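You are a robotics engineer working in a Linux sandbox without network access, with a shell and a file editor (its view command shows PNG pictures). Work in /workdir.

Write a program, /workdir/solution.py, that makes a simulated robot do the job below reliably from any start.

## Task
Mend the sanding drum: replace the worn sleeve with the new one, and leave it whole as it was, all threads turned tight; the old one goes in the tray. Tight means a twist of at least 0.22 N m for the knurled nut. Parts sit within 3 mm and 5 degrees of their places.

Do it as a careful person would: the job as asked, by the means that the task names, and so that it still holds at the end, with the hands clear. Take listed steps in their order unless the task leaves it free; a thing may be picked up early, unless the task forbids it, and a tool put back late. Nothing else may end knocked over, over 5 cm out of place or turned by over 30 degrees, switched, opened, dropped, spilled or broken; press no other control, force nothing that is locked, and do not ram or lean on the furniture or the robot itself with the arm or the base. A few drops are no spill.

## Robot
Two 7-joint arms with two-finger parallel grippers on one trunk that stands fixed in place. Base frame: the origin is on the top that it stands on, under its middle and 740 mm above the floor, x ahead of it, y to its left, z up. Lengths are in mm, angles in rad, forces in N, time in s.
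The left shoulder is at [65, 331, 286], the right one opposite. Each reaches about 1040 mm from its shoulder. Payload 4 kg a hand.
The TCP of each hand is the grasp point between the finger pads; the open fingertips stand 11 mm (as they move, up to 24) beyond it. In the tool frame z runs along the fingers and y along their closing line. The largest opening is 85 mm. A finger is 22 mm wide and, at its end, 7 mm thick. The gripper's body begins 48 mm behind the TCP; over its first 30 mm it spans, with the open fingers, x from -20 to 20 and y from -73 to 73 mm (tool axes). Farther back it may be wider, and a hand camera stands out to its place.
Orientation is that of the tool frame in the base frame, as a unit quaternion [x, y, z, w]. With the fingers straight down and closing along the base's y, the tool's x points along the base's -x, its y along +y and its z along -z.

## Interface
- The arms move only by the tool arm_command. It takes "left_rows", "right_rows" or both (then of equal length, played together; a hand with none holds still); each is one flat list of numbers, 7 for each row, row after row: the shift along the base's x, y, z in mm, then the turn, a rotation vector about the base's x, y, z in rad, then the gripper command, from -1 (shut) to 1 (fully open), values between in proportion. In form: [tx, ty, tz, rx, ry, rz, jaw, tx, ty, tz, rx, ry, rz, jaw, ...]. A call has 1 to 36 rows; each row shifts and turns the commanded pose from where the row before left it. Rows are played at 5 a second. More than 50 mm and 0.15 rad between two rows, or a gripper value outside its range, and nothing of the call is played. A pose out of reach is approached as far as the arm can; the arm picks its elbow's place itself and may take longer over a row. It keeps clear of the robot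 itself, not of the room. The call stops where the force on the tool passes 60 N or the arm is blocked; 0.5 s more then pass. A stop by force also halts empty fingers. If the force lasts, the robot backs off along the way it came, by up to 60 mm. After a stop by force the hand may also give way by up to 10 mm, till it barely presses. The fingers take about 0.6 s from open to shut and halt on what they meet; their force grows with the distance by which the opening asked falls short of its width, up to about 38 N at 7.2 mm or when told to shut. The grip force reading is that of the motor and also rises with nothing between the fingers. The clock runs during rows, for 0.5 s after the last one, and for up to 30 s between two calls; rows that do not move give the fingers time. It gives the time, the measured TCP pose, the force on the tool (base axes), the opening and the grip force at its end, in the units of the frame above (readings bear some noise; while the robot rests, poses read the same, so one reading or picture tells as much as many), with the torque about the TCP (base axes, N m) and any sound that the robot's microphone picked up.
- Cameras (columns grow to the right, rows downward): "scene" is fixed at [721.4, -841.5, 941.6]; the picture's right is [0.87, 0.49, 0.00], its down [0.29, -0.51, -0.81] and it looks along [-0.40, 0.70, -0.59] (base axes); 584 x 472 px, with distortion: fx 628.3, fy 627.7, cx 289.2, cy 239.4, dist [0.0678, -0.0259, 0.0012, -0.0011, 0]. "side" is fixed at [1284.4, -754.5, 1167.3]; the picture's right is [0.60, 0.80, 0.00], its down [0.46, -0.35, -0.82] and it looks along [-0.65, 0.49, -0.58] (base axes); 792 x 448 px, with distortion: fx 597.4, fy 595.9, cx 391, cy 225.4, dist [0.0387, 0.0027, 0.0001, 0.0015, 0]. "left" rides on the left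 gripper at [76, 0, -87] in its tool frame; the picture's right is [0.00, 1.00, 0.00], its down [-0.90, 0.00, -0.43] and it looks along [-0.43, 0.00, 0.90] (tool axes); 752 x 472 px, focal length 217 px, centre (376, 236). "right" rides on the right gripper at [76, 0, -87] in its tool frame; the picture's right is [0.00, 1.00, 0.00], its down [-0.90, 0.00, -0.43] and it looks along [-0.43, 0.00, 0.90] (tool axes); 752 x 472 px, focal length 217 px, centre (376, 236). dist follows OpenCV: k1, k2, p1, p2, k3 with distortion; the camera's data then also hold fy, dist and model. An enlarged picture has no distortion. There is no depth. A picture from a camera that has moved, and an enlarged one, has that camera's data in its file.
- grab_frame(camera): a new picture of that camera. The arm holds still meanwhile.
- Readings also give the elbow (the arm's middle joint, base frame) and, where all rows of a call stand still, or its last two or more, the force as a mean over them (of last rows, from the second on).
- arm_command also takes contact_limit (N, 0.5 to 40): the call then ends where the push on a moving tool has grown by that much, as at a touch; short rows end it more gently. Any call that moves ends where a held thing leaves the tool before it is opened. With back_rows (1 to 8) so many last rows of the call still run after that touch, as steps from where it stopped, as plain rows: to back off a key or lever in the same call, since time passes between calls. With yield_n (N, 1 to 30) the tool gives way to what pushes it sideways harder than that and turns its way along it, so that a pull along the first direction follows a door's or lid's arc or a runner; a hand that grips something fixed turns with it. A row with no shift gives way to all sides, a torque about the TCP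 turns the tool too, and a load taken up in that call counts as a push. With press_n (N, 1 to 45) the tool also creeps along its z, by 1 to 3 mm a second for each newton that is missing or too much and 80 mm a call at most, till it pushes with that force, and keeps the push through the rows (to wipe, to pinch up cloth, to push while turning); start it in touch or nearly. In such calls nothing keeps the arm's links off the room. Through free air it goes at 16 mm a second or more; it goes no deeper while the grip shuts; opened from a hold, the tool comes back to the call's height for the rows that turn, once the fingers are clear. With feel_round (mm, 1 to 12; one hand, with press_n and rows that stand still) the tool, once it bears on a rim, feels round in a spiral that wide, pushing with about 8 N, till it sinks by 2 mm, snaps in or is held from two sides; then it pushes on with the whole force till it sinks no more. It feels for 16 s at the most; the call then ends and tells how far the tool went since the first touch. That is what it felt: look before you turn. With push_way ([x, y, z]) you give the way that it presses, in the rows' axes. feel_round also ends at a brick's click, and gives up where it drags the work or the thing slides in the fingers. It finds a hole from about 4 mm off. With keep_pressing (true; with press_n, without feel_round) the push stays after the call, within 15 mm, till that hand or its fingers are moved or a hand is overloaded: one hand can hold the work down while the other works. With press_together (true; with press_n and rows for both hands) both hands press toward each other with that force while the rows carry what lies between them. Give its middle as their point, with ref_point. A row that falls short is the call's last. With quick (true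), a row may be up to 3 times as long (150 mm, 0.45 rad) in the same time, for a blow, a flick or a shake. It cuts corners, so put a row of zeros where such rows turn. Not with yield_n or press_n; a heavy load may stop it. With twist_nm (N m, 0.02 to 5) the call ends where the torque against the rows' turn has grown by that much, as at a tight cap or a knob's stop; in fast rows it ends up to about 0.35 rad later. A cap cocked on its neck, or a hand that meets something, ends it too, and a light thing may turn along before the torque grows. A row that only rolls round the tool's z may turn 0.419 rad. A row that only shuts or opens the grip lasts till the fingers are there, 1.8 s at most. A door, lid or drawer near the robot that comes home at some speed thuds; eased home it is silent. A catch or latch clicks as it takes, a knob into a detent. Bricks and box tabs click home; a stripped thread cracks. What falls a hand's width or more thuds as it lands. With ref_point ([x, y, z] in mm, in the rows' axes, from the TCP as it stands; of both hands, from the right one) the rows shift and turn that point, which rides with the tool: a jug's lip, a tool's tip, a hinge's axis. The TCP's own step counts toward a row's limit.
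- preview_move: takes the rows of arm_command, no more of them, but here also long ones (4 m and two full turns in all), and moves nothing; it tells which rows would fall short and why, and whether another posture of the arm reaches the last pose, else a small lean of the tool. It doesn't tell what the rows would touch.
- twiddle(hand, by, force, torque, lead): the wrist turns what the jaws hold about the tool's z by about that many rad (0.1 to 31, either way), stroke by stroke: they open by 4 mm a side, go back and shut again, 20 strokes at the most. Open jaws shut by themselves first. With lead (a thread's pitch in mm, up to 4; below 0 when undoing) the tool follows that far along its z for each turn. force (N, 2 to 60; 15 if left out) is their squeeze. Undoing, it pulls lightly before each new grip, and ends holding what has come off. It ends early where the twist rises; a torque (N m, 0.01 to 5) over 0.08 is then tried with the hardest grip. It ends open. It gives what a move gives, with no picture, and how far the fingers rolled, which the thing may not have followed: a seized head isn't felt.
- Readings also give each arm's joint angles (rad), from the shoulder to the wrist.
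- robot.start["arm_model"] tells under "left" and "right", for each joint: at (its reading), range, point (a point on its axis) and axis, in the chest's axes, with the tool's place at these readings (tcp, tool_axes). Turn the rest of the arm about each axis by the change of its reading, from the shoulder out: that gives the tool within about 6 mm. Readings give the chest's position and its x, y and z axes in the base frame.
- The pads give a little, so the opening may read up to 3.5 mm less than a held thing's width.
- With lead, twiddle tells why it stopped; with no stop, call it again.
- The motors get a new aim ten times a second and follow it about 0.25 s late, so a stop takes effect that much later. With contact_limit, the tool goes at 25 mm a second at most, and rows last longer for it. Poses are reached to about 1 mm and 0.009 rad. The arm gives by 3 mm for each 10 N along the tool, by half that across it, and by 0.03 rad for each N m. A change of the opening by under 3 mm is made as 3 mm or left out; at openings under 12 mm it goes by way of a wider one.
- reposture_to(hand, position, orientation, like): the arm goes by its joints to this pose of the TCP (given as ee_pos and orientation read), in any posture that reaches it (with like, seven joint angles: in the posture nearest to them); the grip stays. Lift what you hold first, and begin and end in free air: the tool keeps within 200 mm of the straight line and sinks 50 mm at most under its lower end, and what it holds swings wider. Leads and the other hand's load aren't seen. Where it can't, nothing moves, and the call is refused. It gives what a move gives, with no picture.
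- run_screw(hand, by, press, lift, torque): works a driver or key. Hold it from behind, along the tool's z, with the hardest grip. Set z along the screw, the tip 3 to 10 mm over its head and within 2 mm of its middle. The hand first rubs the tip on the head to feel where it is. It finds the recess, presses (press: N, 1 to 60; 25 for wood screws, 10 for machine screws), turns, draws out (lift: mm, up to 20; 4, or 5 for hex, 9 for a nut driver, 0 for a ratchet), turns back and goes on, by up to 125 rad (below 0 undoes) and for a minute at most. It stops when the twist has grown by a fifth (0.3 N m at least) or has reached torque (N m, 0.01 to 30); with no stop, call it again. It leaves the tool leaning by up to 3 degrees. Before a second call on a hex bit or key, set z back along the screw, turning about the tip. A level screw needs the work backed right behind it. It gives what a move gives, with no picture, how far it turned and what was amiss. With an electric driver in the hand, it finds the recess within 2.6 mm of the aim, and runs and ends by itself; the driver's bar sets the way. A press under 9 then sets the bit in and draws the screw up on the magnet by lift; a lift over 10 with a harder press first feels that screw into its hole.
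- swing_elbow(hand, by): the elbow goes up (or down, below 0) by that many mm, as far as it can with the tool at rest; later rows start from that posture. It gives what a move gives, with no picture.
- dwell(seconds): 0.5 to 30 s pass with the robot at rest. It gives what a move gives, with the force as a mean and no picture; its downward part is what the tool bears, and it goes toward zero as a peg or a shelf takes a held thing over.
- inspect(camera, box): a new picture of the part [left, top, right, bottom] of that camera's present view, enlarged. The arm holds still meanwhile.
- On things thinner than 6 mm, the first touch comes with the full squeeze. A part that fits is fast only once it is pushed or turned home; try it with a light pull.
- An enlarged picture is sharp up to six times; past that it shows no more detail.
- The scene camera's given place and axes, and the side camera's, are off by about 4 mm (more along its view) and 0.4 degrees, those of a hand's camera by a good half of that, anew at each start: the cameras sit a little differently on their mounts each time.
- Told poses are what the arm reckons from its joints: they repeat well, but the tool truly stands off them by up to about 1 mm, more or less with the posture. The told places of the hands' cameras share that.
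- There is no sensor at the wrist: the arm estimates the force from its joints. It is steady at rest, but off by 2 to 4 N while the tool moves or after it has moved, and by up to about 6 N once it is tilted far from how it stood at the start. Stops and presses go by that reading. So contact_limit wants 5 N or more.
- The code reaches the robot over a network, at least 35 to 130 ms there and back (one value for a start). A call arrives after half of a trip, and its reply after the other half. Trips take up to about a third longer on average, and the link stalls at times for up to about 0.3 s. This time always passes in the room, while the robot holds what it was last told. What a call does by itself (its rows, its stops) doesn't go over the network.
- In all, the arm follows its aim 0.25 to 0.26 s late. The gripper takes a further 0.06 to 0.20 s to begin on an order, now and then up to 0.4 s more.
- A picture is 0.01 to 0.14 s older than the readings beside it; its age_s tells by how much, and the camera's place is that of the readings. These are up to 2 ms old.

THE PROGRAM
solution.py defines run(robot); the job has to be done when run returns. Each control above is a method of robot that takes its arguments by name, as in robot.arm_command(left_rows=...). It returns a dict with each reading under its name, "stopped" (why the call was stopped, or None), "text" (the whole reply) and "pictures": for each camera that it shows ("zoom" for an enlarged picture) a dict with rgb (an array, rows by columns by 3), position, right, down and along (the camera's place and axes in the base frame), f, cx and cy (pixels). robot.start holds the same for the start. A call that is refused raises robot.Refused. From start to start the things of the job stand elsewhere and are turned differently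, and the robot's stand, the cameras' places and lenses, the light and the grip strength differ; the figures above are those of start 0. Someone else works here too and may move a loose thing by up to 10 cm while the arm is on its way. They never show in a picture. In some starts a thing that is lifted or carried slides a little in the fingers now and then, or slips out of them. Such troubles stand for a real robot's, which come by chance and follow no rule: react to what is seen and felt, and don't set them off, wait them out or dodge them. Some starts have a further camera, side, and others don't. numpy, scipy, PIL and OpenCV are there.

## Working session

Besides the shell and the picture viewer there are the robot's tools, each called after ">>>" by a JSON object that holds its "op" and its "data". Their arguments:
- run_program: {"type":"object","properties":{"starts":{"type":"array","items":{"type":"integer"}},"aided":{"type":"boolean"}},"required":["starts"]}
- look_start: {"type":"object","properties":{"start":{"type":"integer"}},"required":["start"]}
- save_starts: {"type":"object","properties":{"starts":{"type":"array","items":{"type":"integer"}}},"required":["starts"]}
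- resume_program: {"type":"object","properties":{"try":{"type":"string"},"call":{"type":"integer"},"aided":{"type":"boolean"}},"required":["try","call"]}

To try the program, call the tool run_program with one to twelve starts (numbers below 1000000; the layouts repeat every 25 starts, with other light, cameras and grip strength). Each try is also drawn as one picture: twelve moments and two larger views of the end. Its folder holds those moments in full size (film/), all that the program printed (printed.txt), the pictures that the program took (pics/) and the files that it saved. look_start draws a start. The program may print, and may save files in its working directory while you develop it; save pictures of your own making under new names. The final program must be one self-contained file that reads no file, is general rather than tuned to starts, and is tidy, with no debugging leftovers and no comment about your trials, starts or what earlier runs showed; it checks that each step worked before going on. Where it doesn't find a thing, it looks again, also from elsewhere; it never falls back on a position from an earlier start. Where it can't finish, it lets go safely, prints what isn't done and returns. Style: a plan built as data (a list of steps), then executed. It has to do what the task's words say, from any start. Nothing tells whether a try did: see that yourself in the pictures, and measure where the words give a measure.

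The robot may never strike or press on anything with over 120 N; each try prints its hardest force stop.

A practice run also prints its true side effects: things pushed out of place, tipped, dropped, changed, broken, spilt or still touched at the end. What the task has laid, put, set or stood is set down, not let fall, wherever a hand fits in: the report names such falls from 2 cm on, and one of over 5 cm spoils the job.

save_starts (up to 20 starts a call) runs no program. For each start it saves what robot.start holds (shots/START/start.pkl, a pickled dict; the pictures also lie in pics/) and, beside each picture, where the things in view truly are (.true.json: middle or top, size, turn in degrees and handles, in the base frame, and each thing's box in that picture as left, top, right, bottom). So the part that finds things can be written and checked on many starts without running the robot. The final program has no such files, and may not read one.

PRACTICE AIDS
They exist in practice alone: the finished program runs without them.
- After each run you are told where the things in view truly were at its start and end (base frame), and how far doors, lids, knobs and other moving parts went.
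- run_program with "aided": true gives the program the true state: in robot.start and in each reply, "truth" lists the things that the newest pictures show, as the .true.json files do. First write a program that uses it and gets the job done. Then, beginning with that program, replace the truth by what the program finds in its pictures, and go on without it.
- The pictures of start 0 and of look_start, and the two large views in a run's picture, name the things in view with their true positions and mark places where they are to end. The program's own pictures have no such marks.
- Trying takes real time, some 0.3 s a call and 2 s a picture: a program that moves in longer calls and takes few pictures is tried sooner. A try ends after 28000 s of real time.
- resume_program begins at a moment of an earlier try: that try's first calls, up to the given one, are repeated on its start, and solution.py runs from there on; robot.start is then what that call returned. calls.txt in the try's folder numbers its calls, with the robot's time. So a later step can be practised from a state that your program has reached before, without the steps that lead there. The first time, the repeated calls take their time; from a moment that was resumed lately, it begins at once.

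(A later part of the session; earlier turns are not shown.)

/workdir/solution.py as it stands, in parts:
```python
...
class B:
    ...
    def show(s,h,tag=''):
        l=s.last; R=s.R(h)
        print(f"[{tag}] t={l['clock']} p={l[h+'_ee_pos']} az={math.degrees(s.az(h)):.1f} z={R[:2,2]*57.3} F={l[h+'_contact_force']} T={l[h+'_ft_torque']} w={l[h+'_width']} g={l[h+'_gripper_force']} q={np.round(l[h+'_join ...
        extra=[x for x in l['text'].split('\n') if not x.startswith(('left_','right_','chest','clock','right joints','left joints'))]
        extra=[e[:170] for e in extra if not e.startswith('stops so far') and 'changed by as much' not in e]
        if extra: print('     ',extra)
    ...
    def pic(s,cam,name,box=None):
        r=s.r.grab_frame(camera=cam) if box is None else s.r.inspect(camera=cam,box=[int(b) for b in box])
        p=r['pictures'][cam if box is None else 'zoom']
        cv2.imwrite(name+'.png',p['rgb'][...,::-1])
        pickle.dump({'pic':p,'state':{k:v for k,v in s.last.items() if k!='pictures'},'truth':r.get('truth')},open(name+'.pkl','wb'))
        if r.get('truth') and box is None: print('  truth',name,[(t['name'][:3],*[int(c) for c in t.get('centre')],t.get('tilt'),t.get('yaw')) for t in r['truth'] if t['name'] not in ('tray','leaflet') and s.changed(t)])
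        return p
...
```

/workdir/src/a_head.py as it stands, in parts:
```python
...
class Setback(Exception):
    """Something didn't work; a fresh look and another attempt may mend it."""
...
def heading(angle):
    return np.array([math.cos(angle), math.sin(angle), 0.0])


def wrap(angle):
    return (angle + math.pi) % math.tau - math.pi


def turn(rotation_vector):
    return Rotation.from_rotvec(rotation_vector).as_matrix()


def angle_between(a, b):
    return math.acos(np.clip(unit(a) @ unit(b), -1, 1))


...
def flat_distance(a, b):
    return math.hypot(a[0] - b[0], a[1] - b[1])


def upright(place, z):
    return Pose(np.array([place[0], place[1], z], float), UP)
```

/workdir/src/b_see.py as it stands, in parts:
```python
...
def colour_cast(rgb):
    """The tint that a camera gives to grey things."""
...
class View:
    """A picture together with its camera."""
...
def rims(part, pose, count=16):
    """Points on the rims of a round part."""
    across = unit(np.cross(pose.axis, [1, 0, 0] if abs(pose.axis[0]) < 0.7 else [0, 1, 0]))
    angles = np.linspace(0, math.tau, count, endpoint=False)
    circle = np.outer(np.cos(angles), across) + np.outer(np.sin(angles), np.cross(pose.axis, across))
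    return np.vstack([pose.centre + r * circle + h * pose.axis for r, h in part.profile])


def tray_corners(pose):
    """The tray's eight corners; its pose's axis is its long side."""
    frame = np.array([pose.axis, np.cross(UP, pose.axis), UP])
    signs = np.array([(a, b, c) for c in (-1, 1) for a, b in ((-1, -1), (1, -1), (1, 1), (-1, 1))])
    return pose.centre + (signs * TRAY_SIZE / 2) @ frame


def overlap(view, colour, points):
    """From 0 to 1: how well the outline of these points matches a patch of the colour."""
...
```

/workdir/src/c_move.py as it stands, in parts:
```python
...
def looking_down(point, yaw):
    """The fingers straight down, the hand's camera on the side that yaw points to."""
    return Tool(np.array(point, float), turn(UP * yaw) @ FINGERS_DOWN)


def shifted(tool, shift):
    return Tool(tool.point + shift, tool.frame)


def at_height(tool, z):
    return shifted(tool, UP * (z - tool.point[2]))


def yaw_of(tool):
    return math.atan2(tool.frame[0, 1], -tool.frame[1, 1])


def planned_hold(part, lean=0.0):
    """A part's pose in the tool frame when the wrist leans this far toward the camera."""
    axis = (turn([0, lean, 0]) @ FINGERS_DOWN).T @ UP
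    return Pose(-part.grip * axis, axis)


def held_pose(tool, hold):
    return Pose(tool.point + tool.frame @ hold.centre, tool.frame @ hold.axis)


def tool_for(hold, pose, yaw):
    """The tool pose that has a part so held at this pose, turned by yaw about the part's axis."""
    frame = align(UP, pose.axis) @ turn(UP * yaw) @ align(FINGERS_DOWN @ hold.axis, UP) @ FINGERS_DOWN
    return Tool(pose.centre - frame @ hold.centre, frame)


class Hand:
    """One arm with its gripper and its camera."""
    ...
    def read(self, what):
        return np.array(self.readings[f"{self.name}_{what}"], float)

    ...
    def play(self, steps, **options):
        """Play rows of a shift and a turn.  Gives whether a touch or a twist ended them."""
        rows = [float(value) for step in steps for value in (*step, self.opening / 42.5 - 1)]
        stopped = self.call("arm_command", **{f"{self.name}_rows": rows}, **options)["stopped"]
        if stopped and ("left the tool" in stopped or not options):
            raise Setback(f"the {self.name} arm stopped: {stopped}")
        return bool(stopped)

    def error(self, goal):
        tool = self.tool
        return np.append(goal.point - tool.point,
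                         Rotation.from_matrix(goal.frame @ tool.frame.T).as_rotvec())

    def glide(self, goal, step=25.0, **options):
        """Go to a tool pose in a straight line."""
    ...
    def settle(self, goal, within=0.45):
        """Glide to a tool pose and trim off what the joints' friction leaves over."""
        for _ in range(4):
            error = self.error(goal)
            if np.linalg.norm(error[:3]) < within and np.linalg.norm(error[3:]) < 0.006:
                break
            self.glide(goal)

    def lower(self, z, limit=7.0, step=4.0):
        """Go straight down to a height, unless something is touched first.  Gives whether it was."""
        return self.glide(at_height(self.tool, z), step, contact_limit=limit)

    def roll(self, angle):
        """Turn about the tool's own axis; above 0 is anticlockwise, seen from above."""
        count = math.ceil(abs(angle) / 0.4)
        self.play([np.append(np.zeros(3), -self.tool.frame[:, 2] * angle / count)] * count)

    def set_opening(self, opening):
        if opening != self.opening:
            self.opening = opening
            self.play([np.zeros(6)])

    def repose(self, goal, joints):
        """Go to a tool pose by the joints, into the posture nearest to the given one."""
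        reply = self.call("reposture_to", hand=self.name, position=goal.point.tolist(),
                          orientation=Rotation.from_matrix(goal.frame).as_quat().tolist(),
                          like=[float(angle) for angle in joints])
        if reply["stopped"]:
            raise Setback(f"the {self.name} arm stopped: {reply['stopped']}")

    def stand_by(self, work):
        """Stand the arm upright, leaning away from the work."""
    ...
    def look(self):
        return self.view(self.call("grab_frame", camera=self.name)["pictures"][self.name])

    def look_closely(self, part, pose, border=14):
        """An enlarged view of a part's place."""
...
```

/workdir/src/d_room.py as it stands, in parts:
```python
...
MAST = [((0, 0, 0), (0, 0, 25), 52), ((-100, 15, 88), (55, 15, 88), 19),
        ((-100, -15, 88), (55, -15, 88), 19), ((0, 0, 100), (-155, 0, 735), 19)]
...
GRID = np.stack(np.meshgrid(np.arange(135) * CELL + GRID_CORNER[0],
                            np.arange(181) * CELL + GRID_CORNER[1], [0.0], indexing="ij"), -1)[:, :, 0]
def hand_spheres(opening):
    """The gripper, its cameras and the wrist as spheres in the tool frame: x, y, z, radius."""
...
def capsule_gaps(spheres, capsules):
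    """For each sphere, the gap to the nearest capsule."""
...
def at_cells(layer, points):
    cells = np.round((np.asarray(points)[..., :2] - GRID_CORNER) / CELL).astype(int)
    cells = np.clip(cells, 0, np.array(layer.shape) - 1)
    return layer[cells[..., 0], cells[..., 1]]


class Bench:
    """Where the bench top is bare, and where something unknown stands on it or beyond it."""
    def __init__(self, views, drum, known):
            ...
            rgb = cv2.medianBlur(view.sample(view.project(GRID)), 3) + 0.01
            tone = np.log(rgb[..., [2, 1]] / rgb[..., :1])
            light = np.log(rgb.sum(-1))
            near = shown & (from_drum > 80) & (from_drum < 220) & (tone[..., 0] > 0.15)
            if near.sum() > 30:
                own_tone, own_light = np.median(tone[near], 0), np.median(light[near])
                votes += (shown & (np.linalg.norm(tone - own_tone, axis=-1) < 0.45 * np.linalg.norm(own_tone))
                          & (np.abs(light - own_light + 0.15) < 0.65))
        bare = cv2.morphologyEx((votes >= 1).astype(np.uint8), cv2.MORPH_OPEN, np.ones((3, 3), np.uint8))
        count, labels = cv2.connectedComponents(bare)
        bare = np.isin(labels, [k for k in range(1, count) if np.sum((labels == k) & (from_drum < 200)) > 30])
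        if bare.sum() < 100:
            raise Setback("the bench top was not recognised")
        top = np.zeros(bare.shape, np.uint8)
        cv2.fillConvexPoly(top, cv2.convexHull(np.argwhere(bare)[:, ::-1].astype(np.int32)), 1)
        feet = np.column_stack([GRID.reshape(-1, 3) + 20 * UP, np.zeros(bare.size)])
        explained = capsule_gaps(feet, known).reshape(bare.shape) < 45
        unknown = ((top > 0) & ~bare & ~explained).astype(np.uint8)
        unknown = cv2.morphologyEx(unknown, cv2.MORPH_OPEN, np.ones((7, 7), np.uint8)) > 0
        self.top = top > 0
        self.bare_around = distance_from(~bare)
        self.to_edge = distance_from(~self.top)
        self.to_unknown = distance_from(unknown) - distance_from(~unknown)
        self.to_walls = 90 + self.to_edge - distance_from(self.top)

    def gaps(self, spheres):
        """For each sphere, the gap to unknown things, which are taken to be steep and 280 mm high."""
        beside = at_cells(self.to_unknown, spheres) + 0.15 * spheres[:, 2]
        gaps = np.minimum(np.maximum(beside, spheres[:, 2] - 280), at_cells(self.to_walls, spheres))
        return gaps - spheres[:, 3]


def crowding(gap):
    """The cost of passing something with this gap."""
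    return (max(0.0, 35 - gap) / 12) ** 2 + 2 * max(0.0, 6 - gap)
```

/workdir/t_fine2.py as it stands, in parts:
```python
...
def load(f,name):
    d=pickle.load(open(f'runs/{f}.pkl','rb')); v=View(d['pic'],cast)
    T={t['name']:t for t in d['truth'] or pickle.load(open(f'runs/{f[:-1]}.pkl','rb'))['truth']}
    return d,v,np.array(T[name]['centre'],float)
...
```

View /workdir/v/a.png

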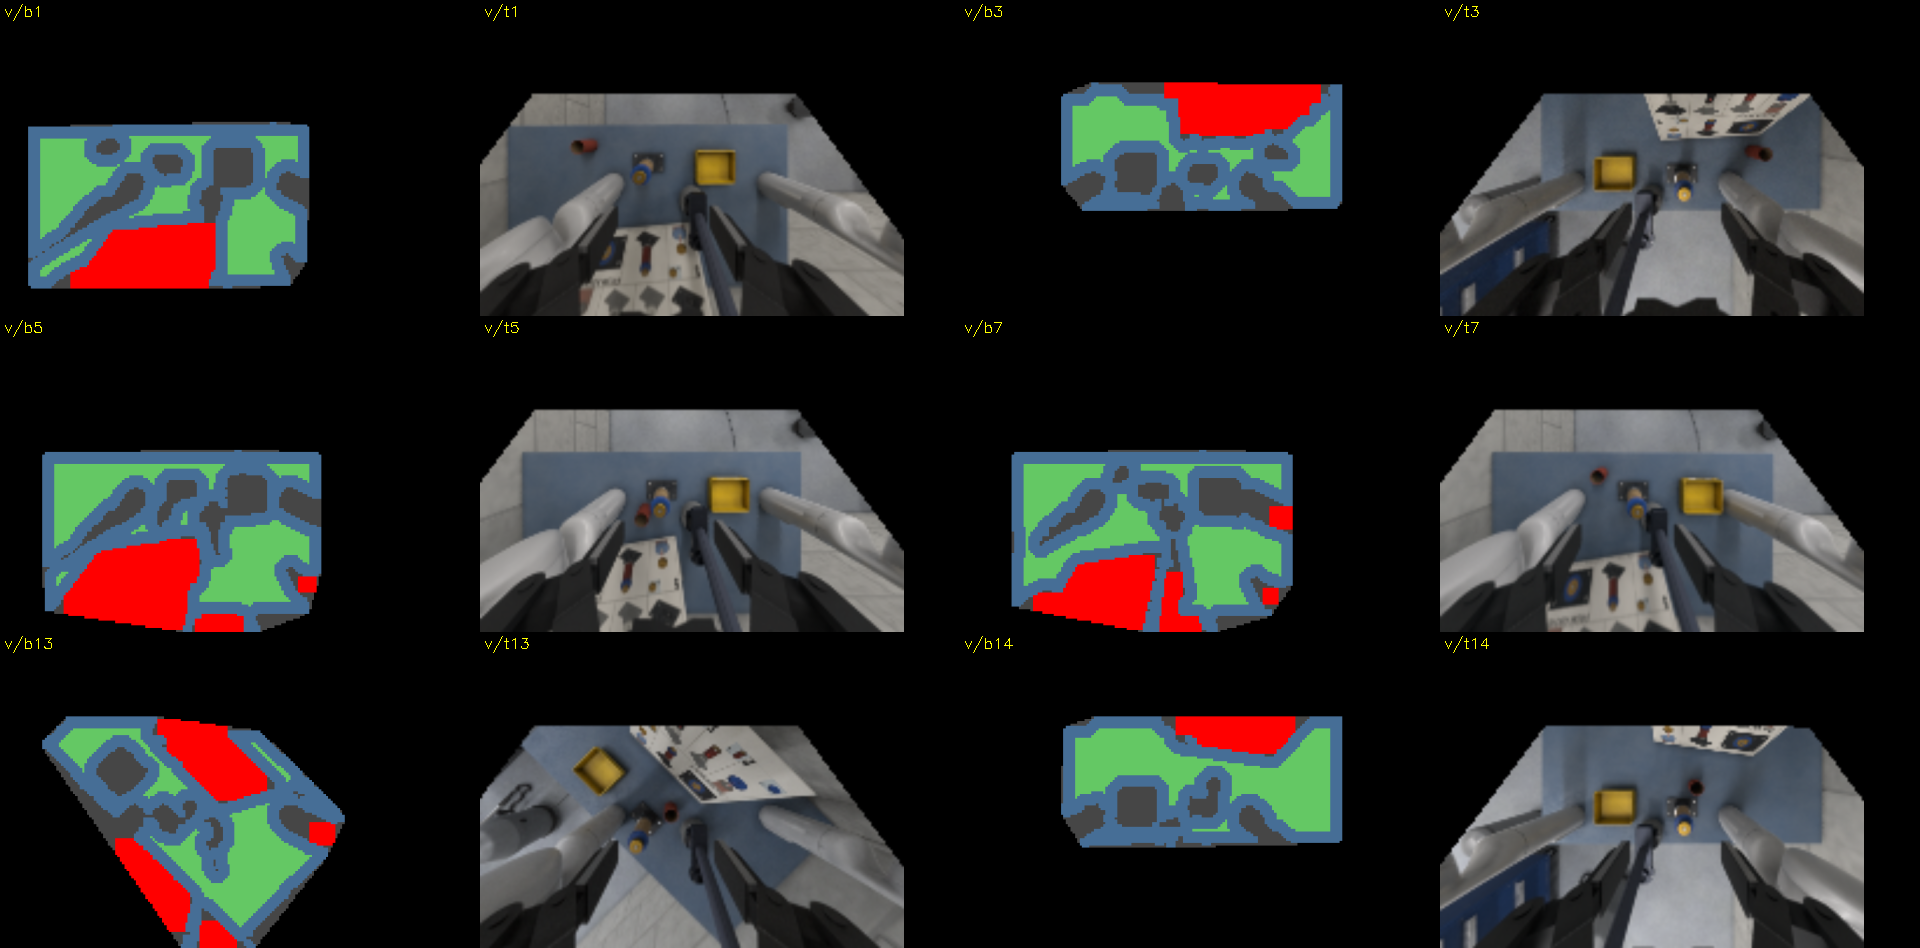

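```bash
cd /workdir && python - <<'E'
s=open('src/d_room.py').read()
s=s.replace("(votes >= 1).astype","(votes >= 2).astype").replace("((top > 0) & ~bare & ~explained)","((top > 0) & (votes < 1) & ~explained)")
open('src/d_room.py','w').write(s)
E
cat > src/e_job.py <<'E'


# ---------------------------------------------------------------- the job

HOVER = 45.0  # how far above its goal the hand stops to look
STROKE = 2.0  # rad that the nut is turned between two grips
LEVEL_AXES = [heading(angle) for angle in np.arange(12) * math.pi / 12]
DRUM_FEATURES = [("blue", lambda pose: rims(RING, pose)),
                 ("brass", lambda pose: rims(NUT, upright(pose.centre, NUT.seat)))]
TRAY_FEATURES = [("yellow", tray_corners)]

# Where the hand goes to look over the bench: x, y away from its own side, z and yaw.
LOOKOUTS = [(170, -60, 360, 0.0), (190, 110, 360, 0.0), (230, 230, 360, 0.0),
            (330, 60, 380, 0.0), (150, 60, 400, 1.6), (280, -150, 380, -0.6)]


def features_of(part):
    return [(part.colour, lambda pose: rims(part, pose))]


class Job:
    """What is known about the things on the bench, and the steps that the plan is made of."""

    def __init__(self, robot):
        self.robot = robot
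        readings = dict(robot.start)
        self.hands = [Hand(robot, name, readings) for name in ("left", "right")]
        self.hand = None
        self.drum = self.tray = self.bench = None
        self.drum_yaw = 0.0
        self.poses = {}
        self.load = None

    # ---- room and ways

    def other_hand(self):
        return self.hands[self.hand is self.hands[0]]

    def on_drum(self, pose):
        return flat_distance(pose.centre, self.drum) < 12

    def obstacles(self, skip=None, with_drum=True):
        other = self.other_hand()
        capsules = MAST + [(other.shoulder, other.read("elbow"), 58)]
        for hand in self.hands:
            capsules += [(hand.shoulder * [1, 1, 0], hand.shoulder, 48), (hand.shoulder, hand.shoulder, 72)]
        if self.drum is not None and with_drum:
            capsules += [(self.drum, self.drum + CORE_TOP * UP, 30), (self.drum - 10 * UP, self.drum - 10 * UP, 74)]
        if self.tray is not None:
            rim = tray_corners(self.tray)[4:] - 10 * UP
            capsules += [(a, b, 10) for a, b in zip(rim, np.roll(rim, 1, 0))]
        for part, pose in self.poses.items():
            if part is not skip and not self.on_drum(pose):
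                half = pose.axis * max(0, part.height - part.radius) / 2
                capsules.append((pose.centre - half, pose.centre + half, part.radius))
        return capsules

    def gap(self, tool, opening, obstacles, load=None):
        """The least gap that the arm leaves at a tool pose; -inf where it can't take that pose."""
        posture = self.hand.posture(tool)
        if posture is None:
            return -math.inf
        spheres = hand_spheres(opening)
        body = spheres[:, 2] < -50
        spheres[:, :3] = tool.point + spheres[:, :3] @ tool.frame.T
        above_bench = np.min(spheres[body, 2] - spheres[body, 3])
        more = [(*point, 48) for point in np.linspace(posture.elbow, posture.wrist, 6)]
        if load:
            part, hold = load
            pose = held_pose(tool, hold)
            foot = pose.centre - pose.axis * part.height / 2
            more += [(*point, 0) for point in (foot, *rims(part, pose, 8))]
        spheres = np.vstack([spheres, more])
        gap = min(above_bench, capsule_gaps(spheres, obstacles).min())
        return gap if self.bench is None else min(gap, max(self.bench.gaps(spheres).min(), -12))

    def travel(self, goal):
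        """Go up, across and down to a tool pose, by the lowest way that has room."""
        hand, start, obstacles = self.hand, self.hand.tool, self.obstacles()
        way = (goal.point - start.point) * [1, 1, 0]
        yaws = yaw_of(start), yaw_of(goal)
        leans = [turn(-UP * yaw) @ tool.frame for yaw, tool in zip(yaws, (start, goal))]
        lean_change = Rotation.from_matrix(leans[1] @ leans[0].T).as_rotvec()
        sideways = np.cross(UP, way) / max(np.linalg.norm(way), 100)
        short = wrap(yaws[1] - yaws[0])
        best = (math.inf, None)
        for swing in (short, short - math.copysign(math.tau, short)):
            legs = math.ceil(max(np.linalg.norm(way) / 150, abs(swing) / 1.6, 0.1))
            for rise in (0, 30, 70, 120, 190):
                for bulge in (0, 50, -50, 110, -110):
                    detour = (rise + abs(bulge)) / 25 + abs(swing)
                    if detour >= best[0]:
                        continue
                    origin = at_height(start, max(start.point[2], goal.point[2]) + rise).point
                    count = max(legs, 2 if bulge else 1) * 5
                    route = [Tool(origin + t * way + math.sin(math.pi * t) * bulge * sideways,
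                                  turn(UP * (yaws[0] + t * swing)) @ turn(t * lean_change) @ leans[0])
                             for t in np.arange(1, count + 1) / count]
                    gap = min(self.gap(tool, hand.opening or self.load[0].radius * 2, obstacles, self.load)
                              for tool in route)
                    if gap > -13 and detour + crowding(gap) < best[0]:
                        best = (detour + crowding(gap), route)
        if best[1] is None:
            raise Setback("no free way was found")
        route = best[1]
        if route[0].point[2] > start.point[2] + 2:
            hand.glide(at_height(start, route[0].point[2]), 40)
        for tool in route[4::5]:
            hand.repose(tool, hand.posture(tool).joints)
        if route[-1].point[2] > goal.point[2] + 2:
            hand.glide(goal, 30)

    def rise_clear(self, part, pose):
        """How far a part has to rise from a pose to be carried off."""
        foot = pose.centre[2] - part.height / 2
        return max(HOVER, STUD_TOP + 16 - foot) if self.on_drum(pose) else HOVER

    def best_approach(self, part, hold, pose, yaw):
        """The cost and the tool pose of the roomiest way to hold a part at a pose, near a yaw."""
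        obstacles = self.obstacles(part, with_drum=not self.on_drum(pose))
        best = (math.inf, None)
        for angle in math.atan2(pose.axis[1], pose.axis[0]) + np.arange(24) * math.tau / 24:
            tool = tool_for(hold, pose, angle)
            if abs(tool.frame[2, 1]) > 0.1 or tool.frame[2, 2] > -0.6:
                continue
            top = max(tool.point[2] + self.rise_clear(part, pose), 180 + part.height)
            gap = min(self.gap(at_height(tool, z), part.opening, obstacles)
                      for z in np.linspace(tool.point[2], top, 4))
            cost = crowding(gap) + 0.5 * abs(wrap(yaw_of(tool) - yaw))
            if gap > -13 and cost < best[0]:
                best = (cost, tool)
        return best

    def plan_grip(self, part, target):
        """The cost, hold and tool pose of the best grip for taking a part to a target."""
        leans = (0, 0.2, -0.2, 0.35, -0.35, 0.5, -0.5, math.pi / 4) if part.height > 30 else (0,)
        best = (math.inf, None, None)
        for lean in leans:
            hold, cost = planned_hold(part, lean), 8 * abs(lean)
            if cost < best[0]:
                taking, tool = self.best_approach(part, hold, self.poses[part], yaw_of(self.hand.tool))
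                if tool is not None:
                    cost += taking + self.best_approach(part, hold, target, yaw_of(tool))[0]
                    if cost < best[0]:
                        best = (cost, hold, tool)
        return best

    def free_place(self, part):
        """A bare place on the bench, near the drum, where a part can be set down and taken again."""
        places = GRID[::2, ::2].reshape(-1, 3)
        room = np.minimum(at_cells(self.bench.bare_around, places), at_cells(self.bench.to_edge, places) - 15)
        spheres = np.column_stack([places + 20 * UP, np.zeros(len(places))])
        room = np.minimum(room, capsule_gaps(spheres, self.obstacles(part)))
        cost = np.linalg.norm(places - self.drum, axis=1) / 40 + np.square(np.clip(90 - room, 0, None) / 18)
        cost[(room < part.radius + 12) | self.over_tray(places)] = math.inf
        best = (math.inf, None)
        for k in np.argsort(cost)[:120]:
            if cost[k] >= best[0]:
                break
            pose = upright(places[k], part.height / 2)
            total = cost[k] + self.best_approach(part, planned_hold(part), pose, self.drum_yaw)[0]
            if total < best[0]:
                best = (total, pose)
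        if best[1] is None:
            raise Setback(f"there is no free place for the {part.name}")
        return best[1]

    def over_tray(self, points, margin=0.0):
        sides = np.array([self.tray.axis, np.cross(UP, self.tray.axis)])
        return np.all(np.abs((points - self.tray.centre) @ sides.T) < TRAY_SIZE[:2] / 2 - margin, -1)

    # ---- looking

    def use(self, hand, work):
        """Make this the working hand, and stand the other arm out of its way."""
        if hand is self.hand:
            return
        if self.hand is not None:
            self.travel(self.lookouts()[0])
        self.hand = hand
        self.other_hand().stand_by(work)
        if hand.tool.point[2] < 400:
            hand.glide(at_height(hand.tool, 400), 40)
        goal = self.lookouts()[0]
        hand.repose(goal, hand.posture(goal).joints)

    def lookouts(self):
        sign = self.hand.sign
        return [looking_down((x, sign * y, z), sign * yaw) for x, y, z, yaw in LOOKOUTS]

    def fixed_views(self):
        pictures = [self.hand.call("grab_frame", camera=name)["pictures"][name]
                    for name in ("scene", "side") if name in self.robot.start["pictures"]]
        return [View(picture, colour_cast(picture["rgb"])) for picture in pictures]

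    def glance(self):
        """Take a wide picture, and follow the loose things that are no longer where they were."""
        view = self.hand.look()

        def follow(pose, features, axes):
            colour, points_of = features[0]
            if overlap(view, colour, points_of(pose)) > 0.72:
                return pose
            found, score = spot([view], features, pose.centre[2], axes,
                                lambda guess: flat_distance(guess.centre, pose.centre) < 135)
            return found if score > 0.68 else pose

        self.tray = follow(self.tray, TRAY_FEATURES, LEVEL_AXES)
        for part, pose in self.poses.items():
            if not self.on_drum(pose):
                self.poses[part] = follow(pose, features_of(part), [pose.axis])

    def measure(self, part, pose, slack=(8, 8, 0.3)):
        """A part's exact pose, from an enlarged picture of where it should be."""
        found, share = fit_outline(self.hand.look_closely(part, pose), part, pose, slack)
        if share < 0.55:
            raise Setback(f"the {part.name} is not where it was expected")
        return found

    def measure_hold(self):
        """See how the part sits in the fingers."""
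        (part, hold), tool = self.load, self.hand.tool
        expected = held_pose(tool, hold)
        view = self.hand.look_closely(part, expected)
        pose, share = fit_outline(view, part, expected, (5, 5, 5), 0.1)
        if share < 0.5:
            raise Setback(f"the {part.name} is not seen in the fingers")
        if part is NUT:
            pose, share = fit_outline(view, NUT_BORE, pose, (2, 2, 2), 0.05, 1.5)
        self.load = part, Pose((pose.centre - tool.point) @ tool.frame, pose.axis @ tool.frame)

    # ---- handling

    def check_grip(self, part):
        if abs(self.hand.read("width") - 2 * part.radius + 1) > 4:
            raise Setback(f"the {part.name} is not in the fingers")

    def pick_up(self, part, target):
        hand = self.hand
        self.glance()
        _, hold, tool = self.plan_grip(part, target)
        if hold is None:
            raise Setback(f"the {part.name} can't be reached")
        planned = self.poses[part]
        hand.set_opening(part.opening)
        self.travel(at_height(tool, max(tool.point[2] + HOVER, 205 * self.on_drum(planned))))
        pose = self.poses[part] = self.measure(part, planned)
        tool = shifted(tool, pose.centre - planned.centre)
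        hand.settle(at_height(tool, hand.tool.point[2]), 1.0)
        if hand.lower(tool.point[2], 9, 5):
            raise Setback(f"the fingers met something on the way to the {part.name}")
        hand.settle(tool, 0.6)
        hand.set_opening(part.squeeze)
        self.check_grip(part)
        self.load = part, hold
        self.measure_hold()
        self.lift()

    def lift(self):
        part = self.load[0]
        rise = self.rise_clear(part, self.poses.pop(part))
        self.hand.glide(shifted(self.hand.tool, rise * UP), 12)
        self.check_grip(part)

    def bring_over(self, target):
        """Carry the load to above a target.  Gives the tool pose that puts it there."""
        part, hold = self.load
        _, tool = self.best_approach(part, hold, target, yaw_of(self.hand.tool))
        if tool is None:
            raise Setback(f"the place for the {part.name} can't be reached")
        rise = self.rise_clear(part, target) + 15 * self.over_tray(target.centre)
        self.travel(shifted(tool, rise * UP))
        self.check_grip(part)
        self.measure_hold()
        return tool_for(self.load[1], target, yaw_of(tool))

    def let_go(self, pose):
        part, hand = self.load[0], self.hand
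        hand.set_opening(part.opening)
        self.load, self.poses[part] = None, pose
        hand.glide(at_height(hand.tool, max(hand.tool.point[2] + HOVER, 205 * self.on_drum(pose))), 20)

    def set_down(self, target):
        hand, part = self.hand, self.load[0]
        tool = self.bring_over(target)
        hand.glide(at_height(tool, hand.tool.point[2]))
        touched = hand.lower(tool.point[2] - 6)
        if not touched or hand.tool.point[2] > tool.point[2] + 4:
            raise Setback(f"the {part.name} didn't come to rest where it should")
        self.let_go(target)

    def slide_on(self, target):
        """Put the load over the stud, or over the core, and down to its target."""
        hand, part = self.hand, self.load[0]
        tool = self.bring_over(target)
        entry = (CORE_TOP if part is NEW else STUD_TOP) + part.height / 2 - target.centre[2]
        hand.glide(at_height(tool, hand.tool.point[2]))
        hand.settle(shifted(tool, (entry + 3) * UP), 0.35)
        for _ in range(3):
            hand.lower(tool.point[2] - 4, step=3)
            if hand.tool.point[2] < tool.point[2] + 2.5:
                self.let_go(target)
                return
            way_down = {"push_way": [0, 0, -1]}
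            hand.play([np.zeros(6)] * 5, press_n=10, feel_round=3, **way_down)
        raise Setback(f"the {part.name} didn't go on")

    def at_nut(self, height, yaw):
        return looking_down(self.drum + (height + NUT.grip) * UP, self.drum_yaw + yaw)

    def reach_for_nut(self, height, yaw):
        self.hand.set_opening(NUT.opening)
        tool = self.at_nut(height, yaw)
        self.travel(at_height(tool, 210))
        self.hand.settle(at_height(tool, 210), 1.0)
        if self.hand.lower(tool.point[2], 9, 5):
            raise Setback("the fingers met something on the way to the nut")

    def nut_height(self, expected):
        return self.measure(NUT, upright(self.drum, expected), (0.2, 0.2, 8)).centre[2]

    # ---- the steps of the plan

    def survey(self):
        """Find the drum, the new sleeve and the tray, and see where the bench is free."""
        if self.hand is None:
            ys = [hand.tool.point[1] for hand in self.hands]
            self.use(self.hands[int(np.argmin(np.abs(ys)))], (120, 0.5 * np.mean(ys)))
        views, own = [], []
        for count, lookout in enumerate(self.lookouts(), 1):
            self.travel(lookout)
            own.append(self.hand.look())
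            if count < 3:
                continue
            found = [spot(own + views, DRUM_FEATURES, RING.seat),
                     spot(own + views, features_of(NEW), NEW.height / 2),
                     spot(own + views, TRAY_FEATURES, TRAY_SIZE[2] / 2, LEVEL_AXES)]
            if min(score for _, score in found) > 0.5:
                break
            views = self.fixed_views()
        else:
            raise Setback("the drum, the new sleeve or the tray was not found")
        drum, self.poses[NEW], self.tray = (pose for pose, _ in found)
        self.drum = drum.centre * [1, 1, 0]
        self.bench = Bench(own, self.drum, self.obstacles())
        self.use(max(self.hands, key=lambda hand: flat_distance(hand.shoulder, self.drum)), self.drum)

    def measure_drum(self):
        """See the ring from three sides: that gives the drum's axis and the camera's true place."""
        hand, obstacles = self.hand, self.obstacles(with_drum=False)

        def cost(yaw):
            return 0.3 * abs(yaw) + crowding(min(
                self.gap(looking_down(self.drum + z * UP, yaw + side * STROKE / 2), NUT.opening, obstacles)
                for side in np.linspace(-1, 1, 7) for z in (170, 210)))

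        self.drum_yaw = min(np.linspace(-3, 3, 41), key=cost)
        hand.set_opening(NUT.opening + 10)
        hand.camera_shift = np.zeros(3)
        slopes, seen = [], []
        for side in (1, 0, -1):
            self.travel(looking_down(self.drum + 205 * UP, self.drum_yaw + side * STROKE / 2))
            ring = self.measure(RING, upright(self.drum, RING.seat), (10, 10, 5))
            slopes.append(np.hstack([np.eye(3)[:, :2], -hand.tool.frame]))
            seen.append(ring.centre - RING.seat * UP)
        slopes, seen = np.vstack(slopes), np.hstack(seen)
        fit = np.linalg.lstsq(slopes, seen, rcond=None)[0]
        if np.abs(slopes @ fit - seen).max() > 1.0:
            raise Setback("the views of the drum disagree")
        self.drum, hand.camera_shift = np.append(fit[:2], 0), fit[2:]
        for part in (WORN, RING, NUT):
            self.poses[part] = upright(self.drum, part.seat)

    def undo_nut(self):
        """Turn the nut anticlockwise till a light pull lifts it off."""
        hand, height = self.hand, self.poses[NUT].centre[2]
        self.reach_for_nut(height, -STROKE / 2)
        for _ in range(45):
            hand.settle(self.at_nut(height, -STROKE / 2), 0.8)
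            hand.set_opening(NUT.squeeze)
            self.check_grip(NUT)
            hand.roll(STROKE)
            height = min(height + PITCH * STROKE / math.tau, THREAD_START)
            self.poses[NUT] = upright(self.drum, height)
            if height > THREAD_START - 0.5:
                before = hand.tool
                if not hand.glide(shifted(before, 7 * UP), 2, contact_limit=7) and hand.error(before)[2] < -4:
                    self.load = NUT, planned_hold(NUT)
                    self.lift()
                    return
            hand.set_opening(NUT.opening)
            hand.roll(-STROKE)
        raise Setback("the nut doesn't come off")

    def carry(self, part, target, put):
        if self.load is None:
            self.pick_up(part, target())
        put(target())

    def set_aside(self, part):
        self.carry(part, lambda: self.free_place(part), self.set_down)

    def put_in_tray(self, part):
        self.carry(part, lambda: upright(self.tray.centre, TRAY_FLOOR + part.height / 2), self.set_down)

    def fit(self, part):
        height = THREAD_START if part is NUT else part.seat
        self.carry(part, lambda: upright(self.drum, height), self.slide_on)
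        self.measure(part, self.poses[part], (1, 1, 8))

    def tighten_nut(self):
        """Run the nut down and turn it on till it stands the twist asked for."""
        hand, height = self.hand, self.poses[NUT].centre[2]
        self.reach_for_nut(height, STROKE / 2)
        for stroke in range(45):
            hand.settle(self.at_nut(height, STROKE / 2), 0.8)
            if stroke % 3 == 0:
                height = self.nut_height(height)
            before = yaw_of(hand.tool)
            reply = hand.call("twiddle", hand=hand.name, by=STROKE, force=20, torque=TIGHT, lead=PITCH)
            turned = wrap(before - yaw_of(hand.tool))
            height = max(NUT.seat, height - PITCH * turned / math.tau)
            hand.opening = None
            hand.set_opening(NUT.opening)
            if "rose to the torque" in reply["text"] and turned < 0.25:
                height = self.nut_height(height)
                if height < NUT.seat + 1.2:
                    self.poses[NUT] = upright(self.drum, NUT.seat)
                    return
            if turned > 0.1:
                hand.roll(turned)
        raise Setback("the nut doesn't get tight")

    def finish(self):
        self.hand.glide(at_height(self.hand.tool, 300))

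    def recover(self):
        pass


PLAN = [
    ("find the drum, the new sleeve and the tray", Job.survey),
    ("measure the drum", Job.measure_drum),
    ("undo the nut", Job.undo_nut),
    ("set the nut aside", Job.set_aside, NUT),
    ("set the ring aside", Job.set_aside, RING),
    ("put the worn sleeve in the tray", Job.put_in_tray, WORN),
    ("fit the new sleeve", Job.fit, NEW),
    ("put the ring back", Job.fit, RING),
    ("put the nut back", Job.fit, NUT),
    ("tighten the nut", Job.tighten_nut),
    ("clear the hand away", Job.finish),
]


def run(robot):
    job = Job(robot)
    for number, (what, step, *arguments) in enumerate(PLAN):
        try:
            step(job, *arguments)
        except Setback as setback:
            print(f"Could not {what}: {setback}.")
            return
        print(f"Done: {what}.")
E
cat > src/z_dev.py <<'E'


# ---- development wrapper (not part of the final program)
import pickle, time, traceback
np.set_printoptions(precision=2, suppress=True, linewidth=220)
LOG = open('log.txt', 'w')
def log(*a):
    print(*a, file=LOG, flush=True)
_call = Hand.call
STATE = {'n': 0, 'truth': {}}
def call(self, control, **k):
    STATE['n'] += 1
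    try:
        r = _call(self, control, **k)
    except Setback as e:
        log('   !', e); raise
    h = self.name
    if control in ('grab_frame', 'inspect'):
        for c, p in r['pictures'].items():
            pickle.dump({'pic': {a: b for a, b in p.items() if a != 'rgb'}, 'tool': tuple(self.tool), 'shift': self.camera_shift, 'cast': self.cast, 'truth': r.get('truth')}, open(f"p{STATE['n']:03d}.pkl", 'wb'))
        ch = []
        for t in r.get('truth') or []:
            key = (t.get('centre', t.get('top')), t.get('tilt'))
            nm = t['name'] + ('_top' if 'top' in t else '')
            if STATE['truth'].get(nm) != key: ch.append((nm, *key))
            STATE['truth'][nm] = key
        log(f"{STATE['n']:4d} {control} {k.get('camera')}", ch or '')
    else:
        extra = [x[:200] for x in r['text'].split('\n') if not x.startswith(('left_', 'right_', 'chest', 'clock', 'right joints', 'left joints', 'stops so far', 'head'))]
        opts = {a: b for a, b in k.items() if a not in ('hand', 'position', 'orientation', 'like') and not a.endswith('_rows')}
        t = self.tool
        log(f"{STATE['n']:4d} t={r['clock']:.1f} {control[:7]} {h[0]} p={t.point} yaw={math.degrees(yaw_of(t)):.0f} tilt={math.degrees(angle_between(-t.frame[:,2],UP)):.1f} w={r[h+'_width']} g={r[h+'_gripper_force']} F={r[h+'_contact_force']} Tz={r[h+'_ft_torque'][2]} j3={r[h+'_joint angles'][2]:.1f}", opts or '', extra or '')
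    return r
Hand.call = call
_fit = fit_outline
def fit_outline(view, part, pose, *a, **k):
    p, s = _fit(view, part, pose, *a, **k)
    log(f"        fit {part.name}: {p.centre} d={p.centre - pose.centre} tilt={np.degrees(p.axis[:2])} share={s:.2f}")
    return p, s
_spot = spot
def spot(views, features, *a, **k):
    p, s = _spot(views, features, *a, **k)
    log(f"        spot {features[0][0]} in {len(views)}: {p and p.centre} {p and p.axis} score={s:.2f}")
    return p, s
def traced(name, show=None):
    f = getattr(Job, name)
    def g(self, *a, **k):
        t0 = time.process_time()
        log(f"  > {name}", *[x.name for x in a if isinstance(x, Part)])
        r = f(self, *a, **k)
        if show: log(f"  < {name}", show(self, r), f'cpu {time.process_time()-t0:.1f}')
        return r
    setattr(Job, name, g)
traced('measure_hold', lambda s, r: (s.load[1].centre, np.degrees(s.load[1].axis[:2])))
traced('plan_grip', lambda s, r: (r[0], r[1] and np.degrees(r[1].axis[0]), r[2] and np.degrees(yaw_of(r[2]))))
traced('free_place', lambda s, r: r.centre)
traced('travel'); traced('recover')
_print = print
_run = run
def run(robot):
    global print
    def print(*a, **k):
        _print(*a, **k)
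        if 'file' not in k: _print('##', *a, file=LOG, flush=True)
    t0 = time.time()
    _init = Job.__init__
    def init(self, r): _init(self, r); STATE['job'] = self
    Job.__init__ = init
    try:
        _run(robot)
    except Exception:
        print(traceback.format_exc())
    j = STATE['job']
    print('drum', j.drum, 'yaw', round(j.drum_yaw, 2), 'cam', j.hand.camera_shift, 'calls', STATE['n'], 'clock', j.hand.readings['clock'], 'real', round(time.time() - t0))
    if j.bench is not None:
        b = j.bench; im = np.zeros((*b.top.shape, 3), np.uint8); im[b.top] = 70; im[b.bare_around > 0] = (150, 110, 70); im[b.bare_around > 55] = (100, 200, 100); im[b.to_unknown < 0] = (0, 0, 255)
        cv2.imwrite('bench.png', cv2.resize(im[::-1, ::-1], None, fx=3, fy=3, interpolation=cv2.INTER_NEAREST))
E
cat > build.sh <<'E'
#!/bin/sh
cd /workdir
cat src/[a-e]_*.py > solution.py
[ "$1" = final ] || cat src/z_dev.py >> solution.py
python -m py_compile solution.py && wc -l solution.py
E
chmod +x build.sh; ./build.sh
```

```text
1137 solution.py
```

>>> {"op": "run_program", "data": {"starts": [0], "aided": true}}

```text
start 0: the program ran to its end; ended at 663 s after 383 calls; force stops 0; side effects: none; picture: runs/018_start0/film.png
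truly, at the start (base frame, mm): new sleeve middle [172.0, 237.0, 37.0], turned 87.0 degrees; guide ring middle [150.0, 80.0, 139.0], turned 90.0 degrees; knurled nut middle [150.0, 80.0, 153.0], turned 90.0 degrees; worn sleeve middle [150.0, 80.0, 95.0], turned 90.0 degrees; tray top [140.0, -190.0, 4.0], turned 90.0 degrees
truly, at the end (base frame, mm): new sleeve middle [150.0, 79.0, 95.0], turned 86.0 degrees; guide ring middle [150.0, 80.0, 139.0], turned 120.0 degrees; knurled nut middle [150.0, 80.0, 153.0], turned 68.0 degrees; worn sleeve middle [136.0, -190.0, 41.0], turned 43.0 degrees; tray top [140.0, -190.0, 4.0], turned 90.0 degrees; tray middle [140.0, -190.0, 20.0], turned 90.0 degrees; leaflet middle [-196.0, 167.0, 133.0], turned 99.0 degrees
Done: find the drum, the new sleeve and the tray.
Done: measure the drum.
Done: undo the nut.
Done: set the nut aside.
Done: set the ring aside.
Done: put the worn sleeve in the tray.
Done: fit the new sleeve.
Done: put the ring back.
Done: put the nut back.
Done: tighten the nut.
Done: clear the hand away.
drum [149.29  80.75   0.  ] yaw 0.0 cam [ 1.59 -0.76 -3.62] calls 383 clock 662.9 real 947
```

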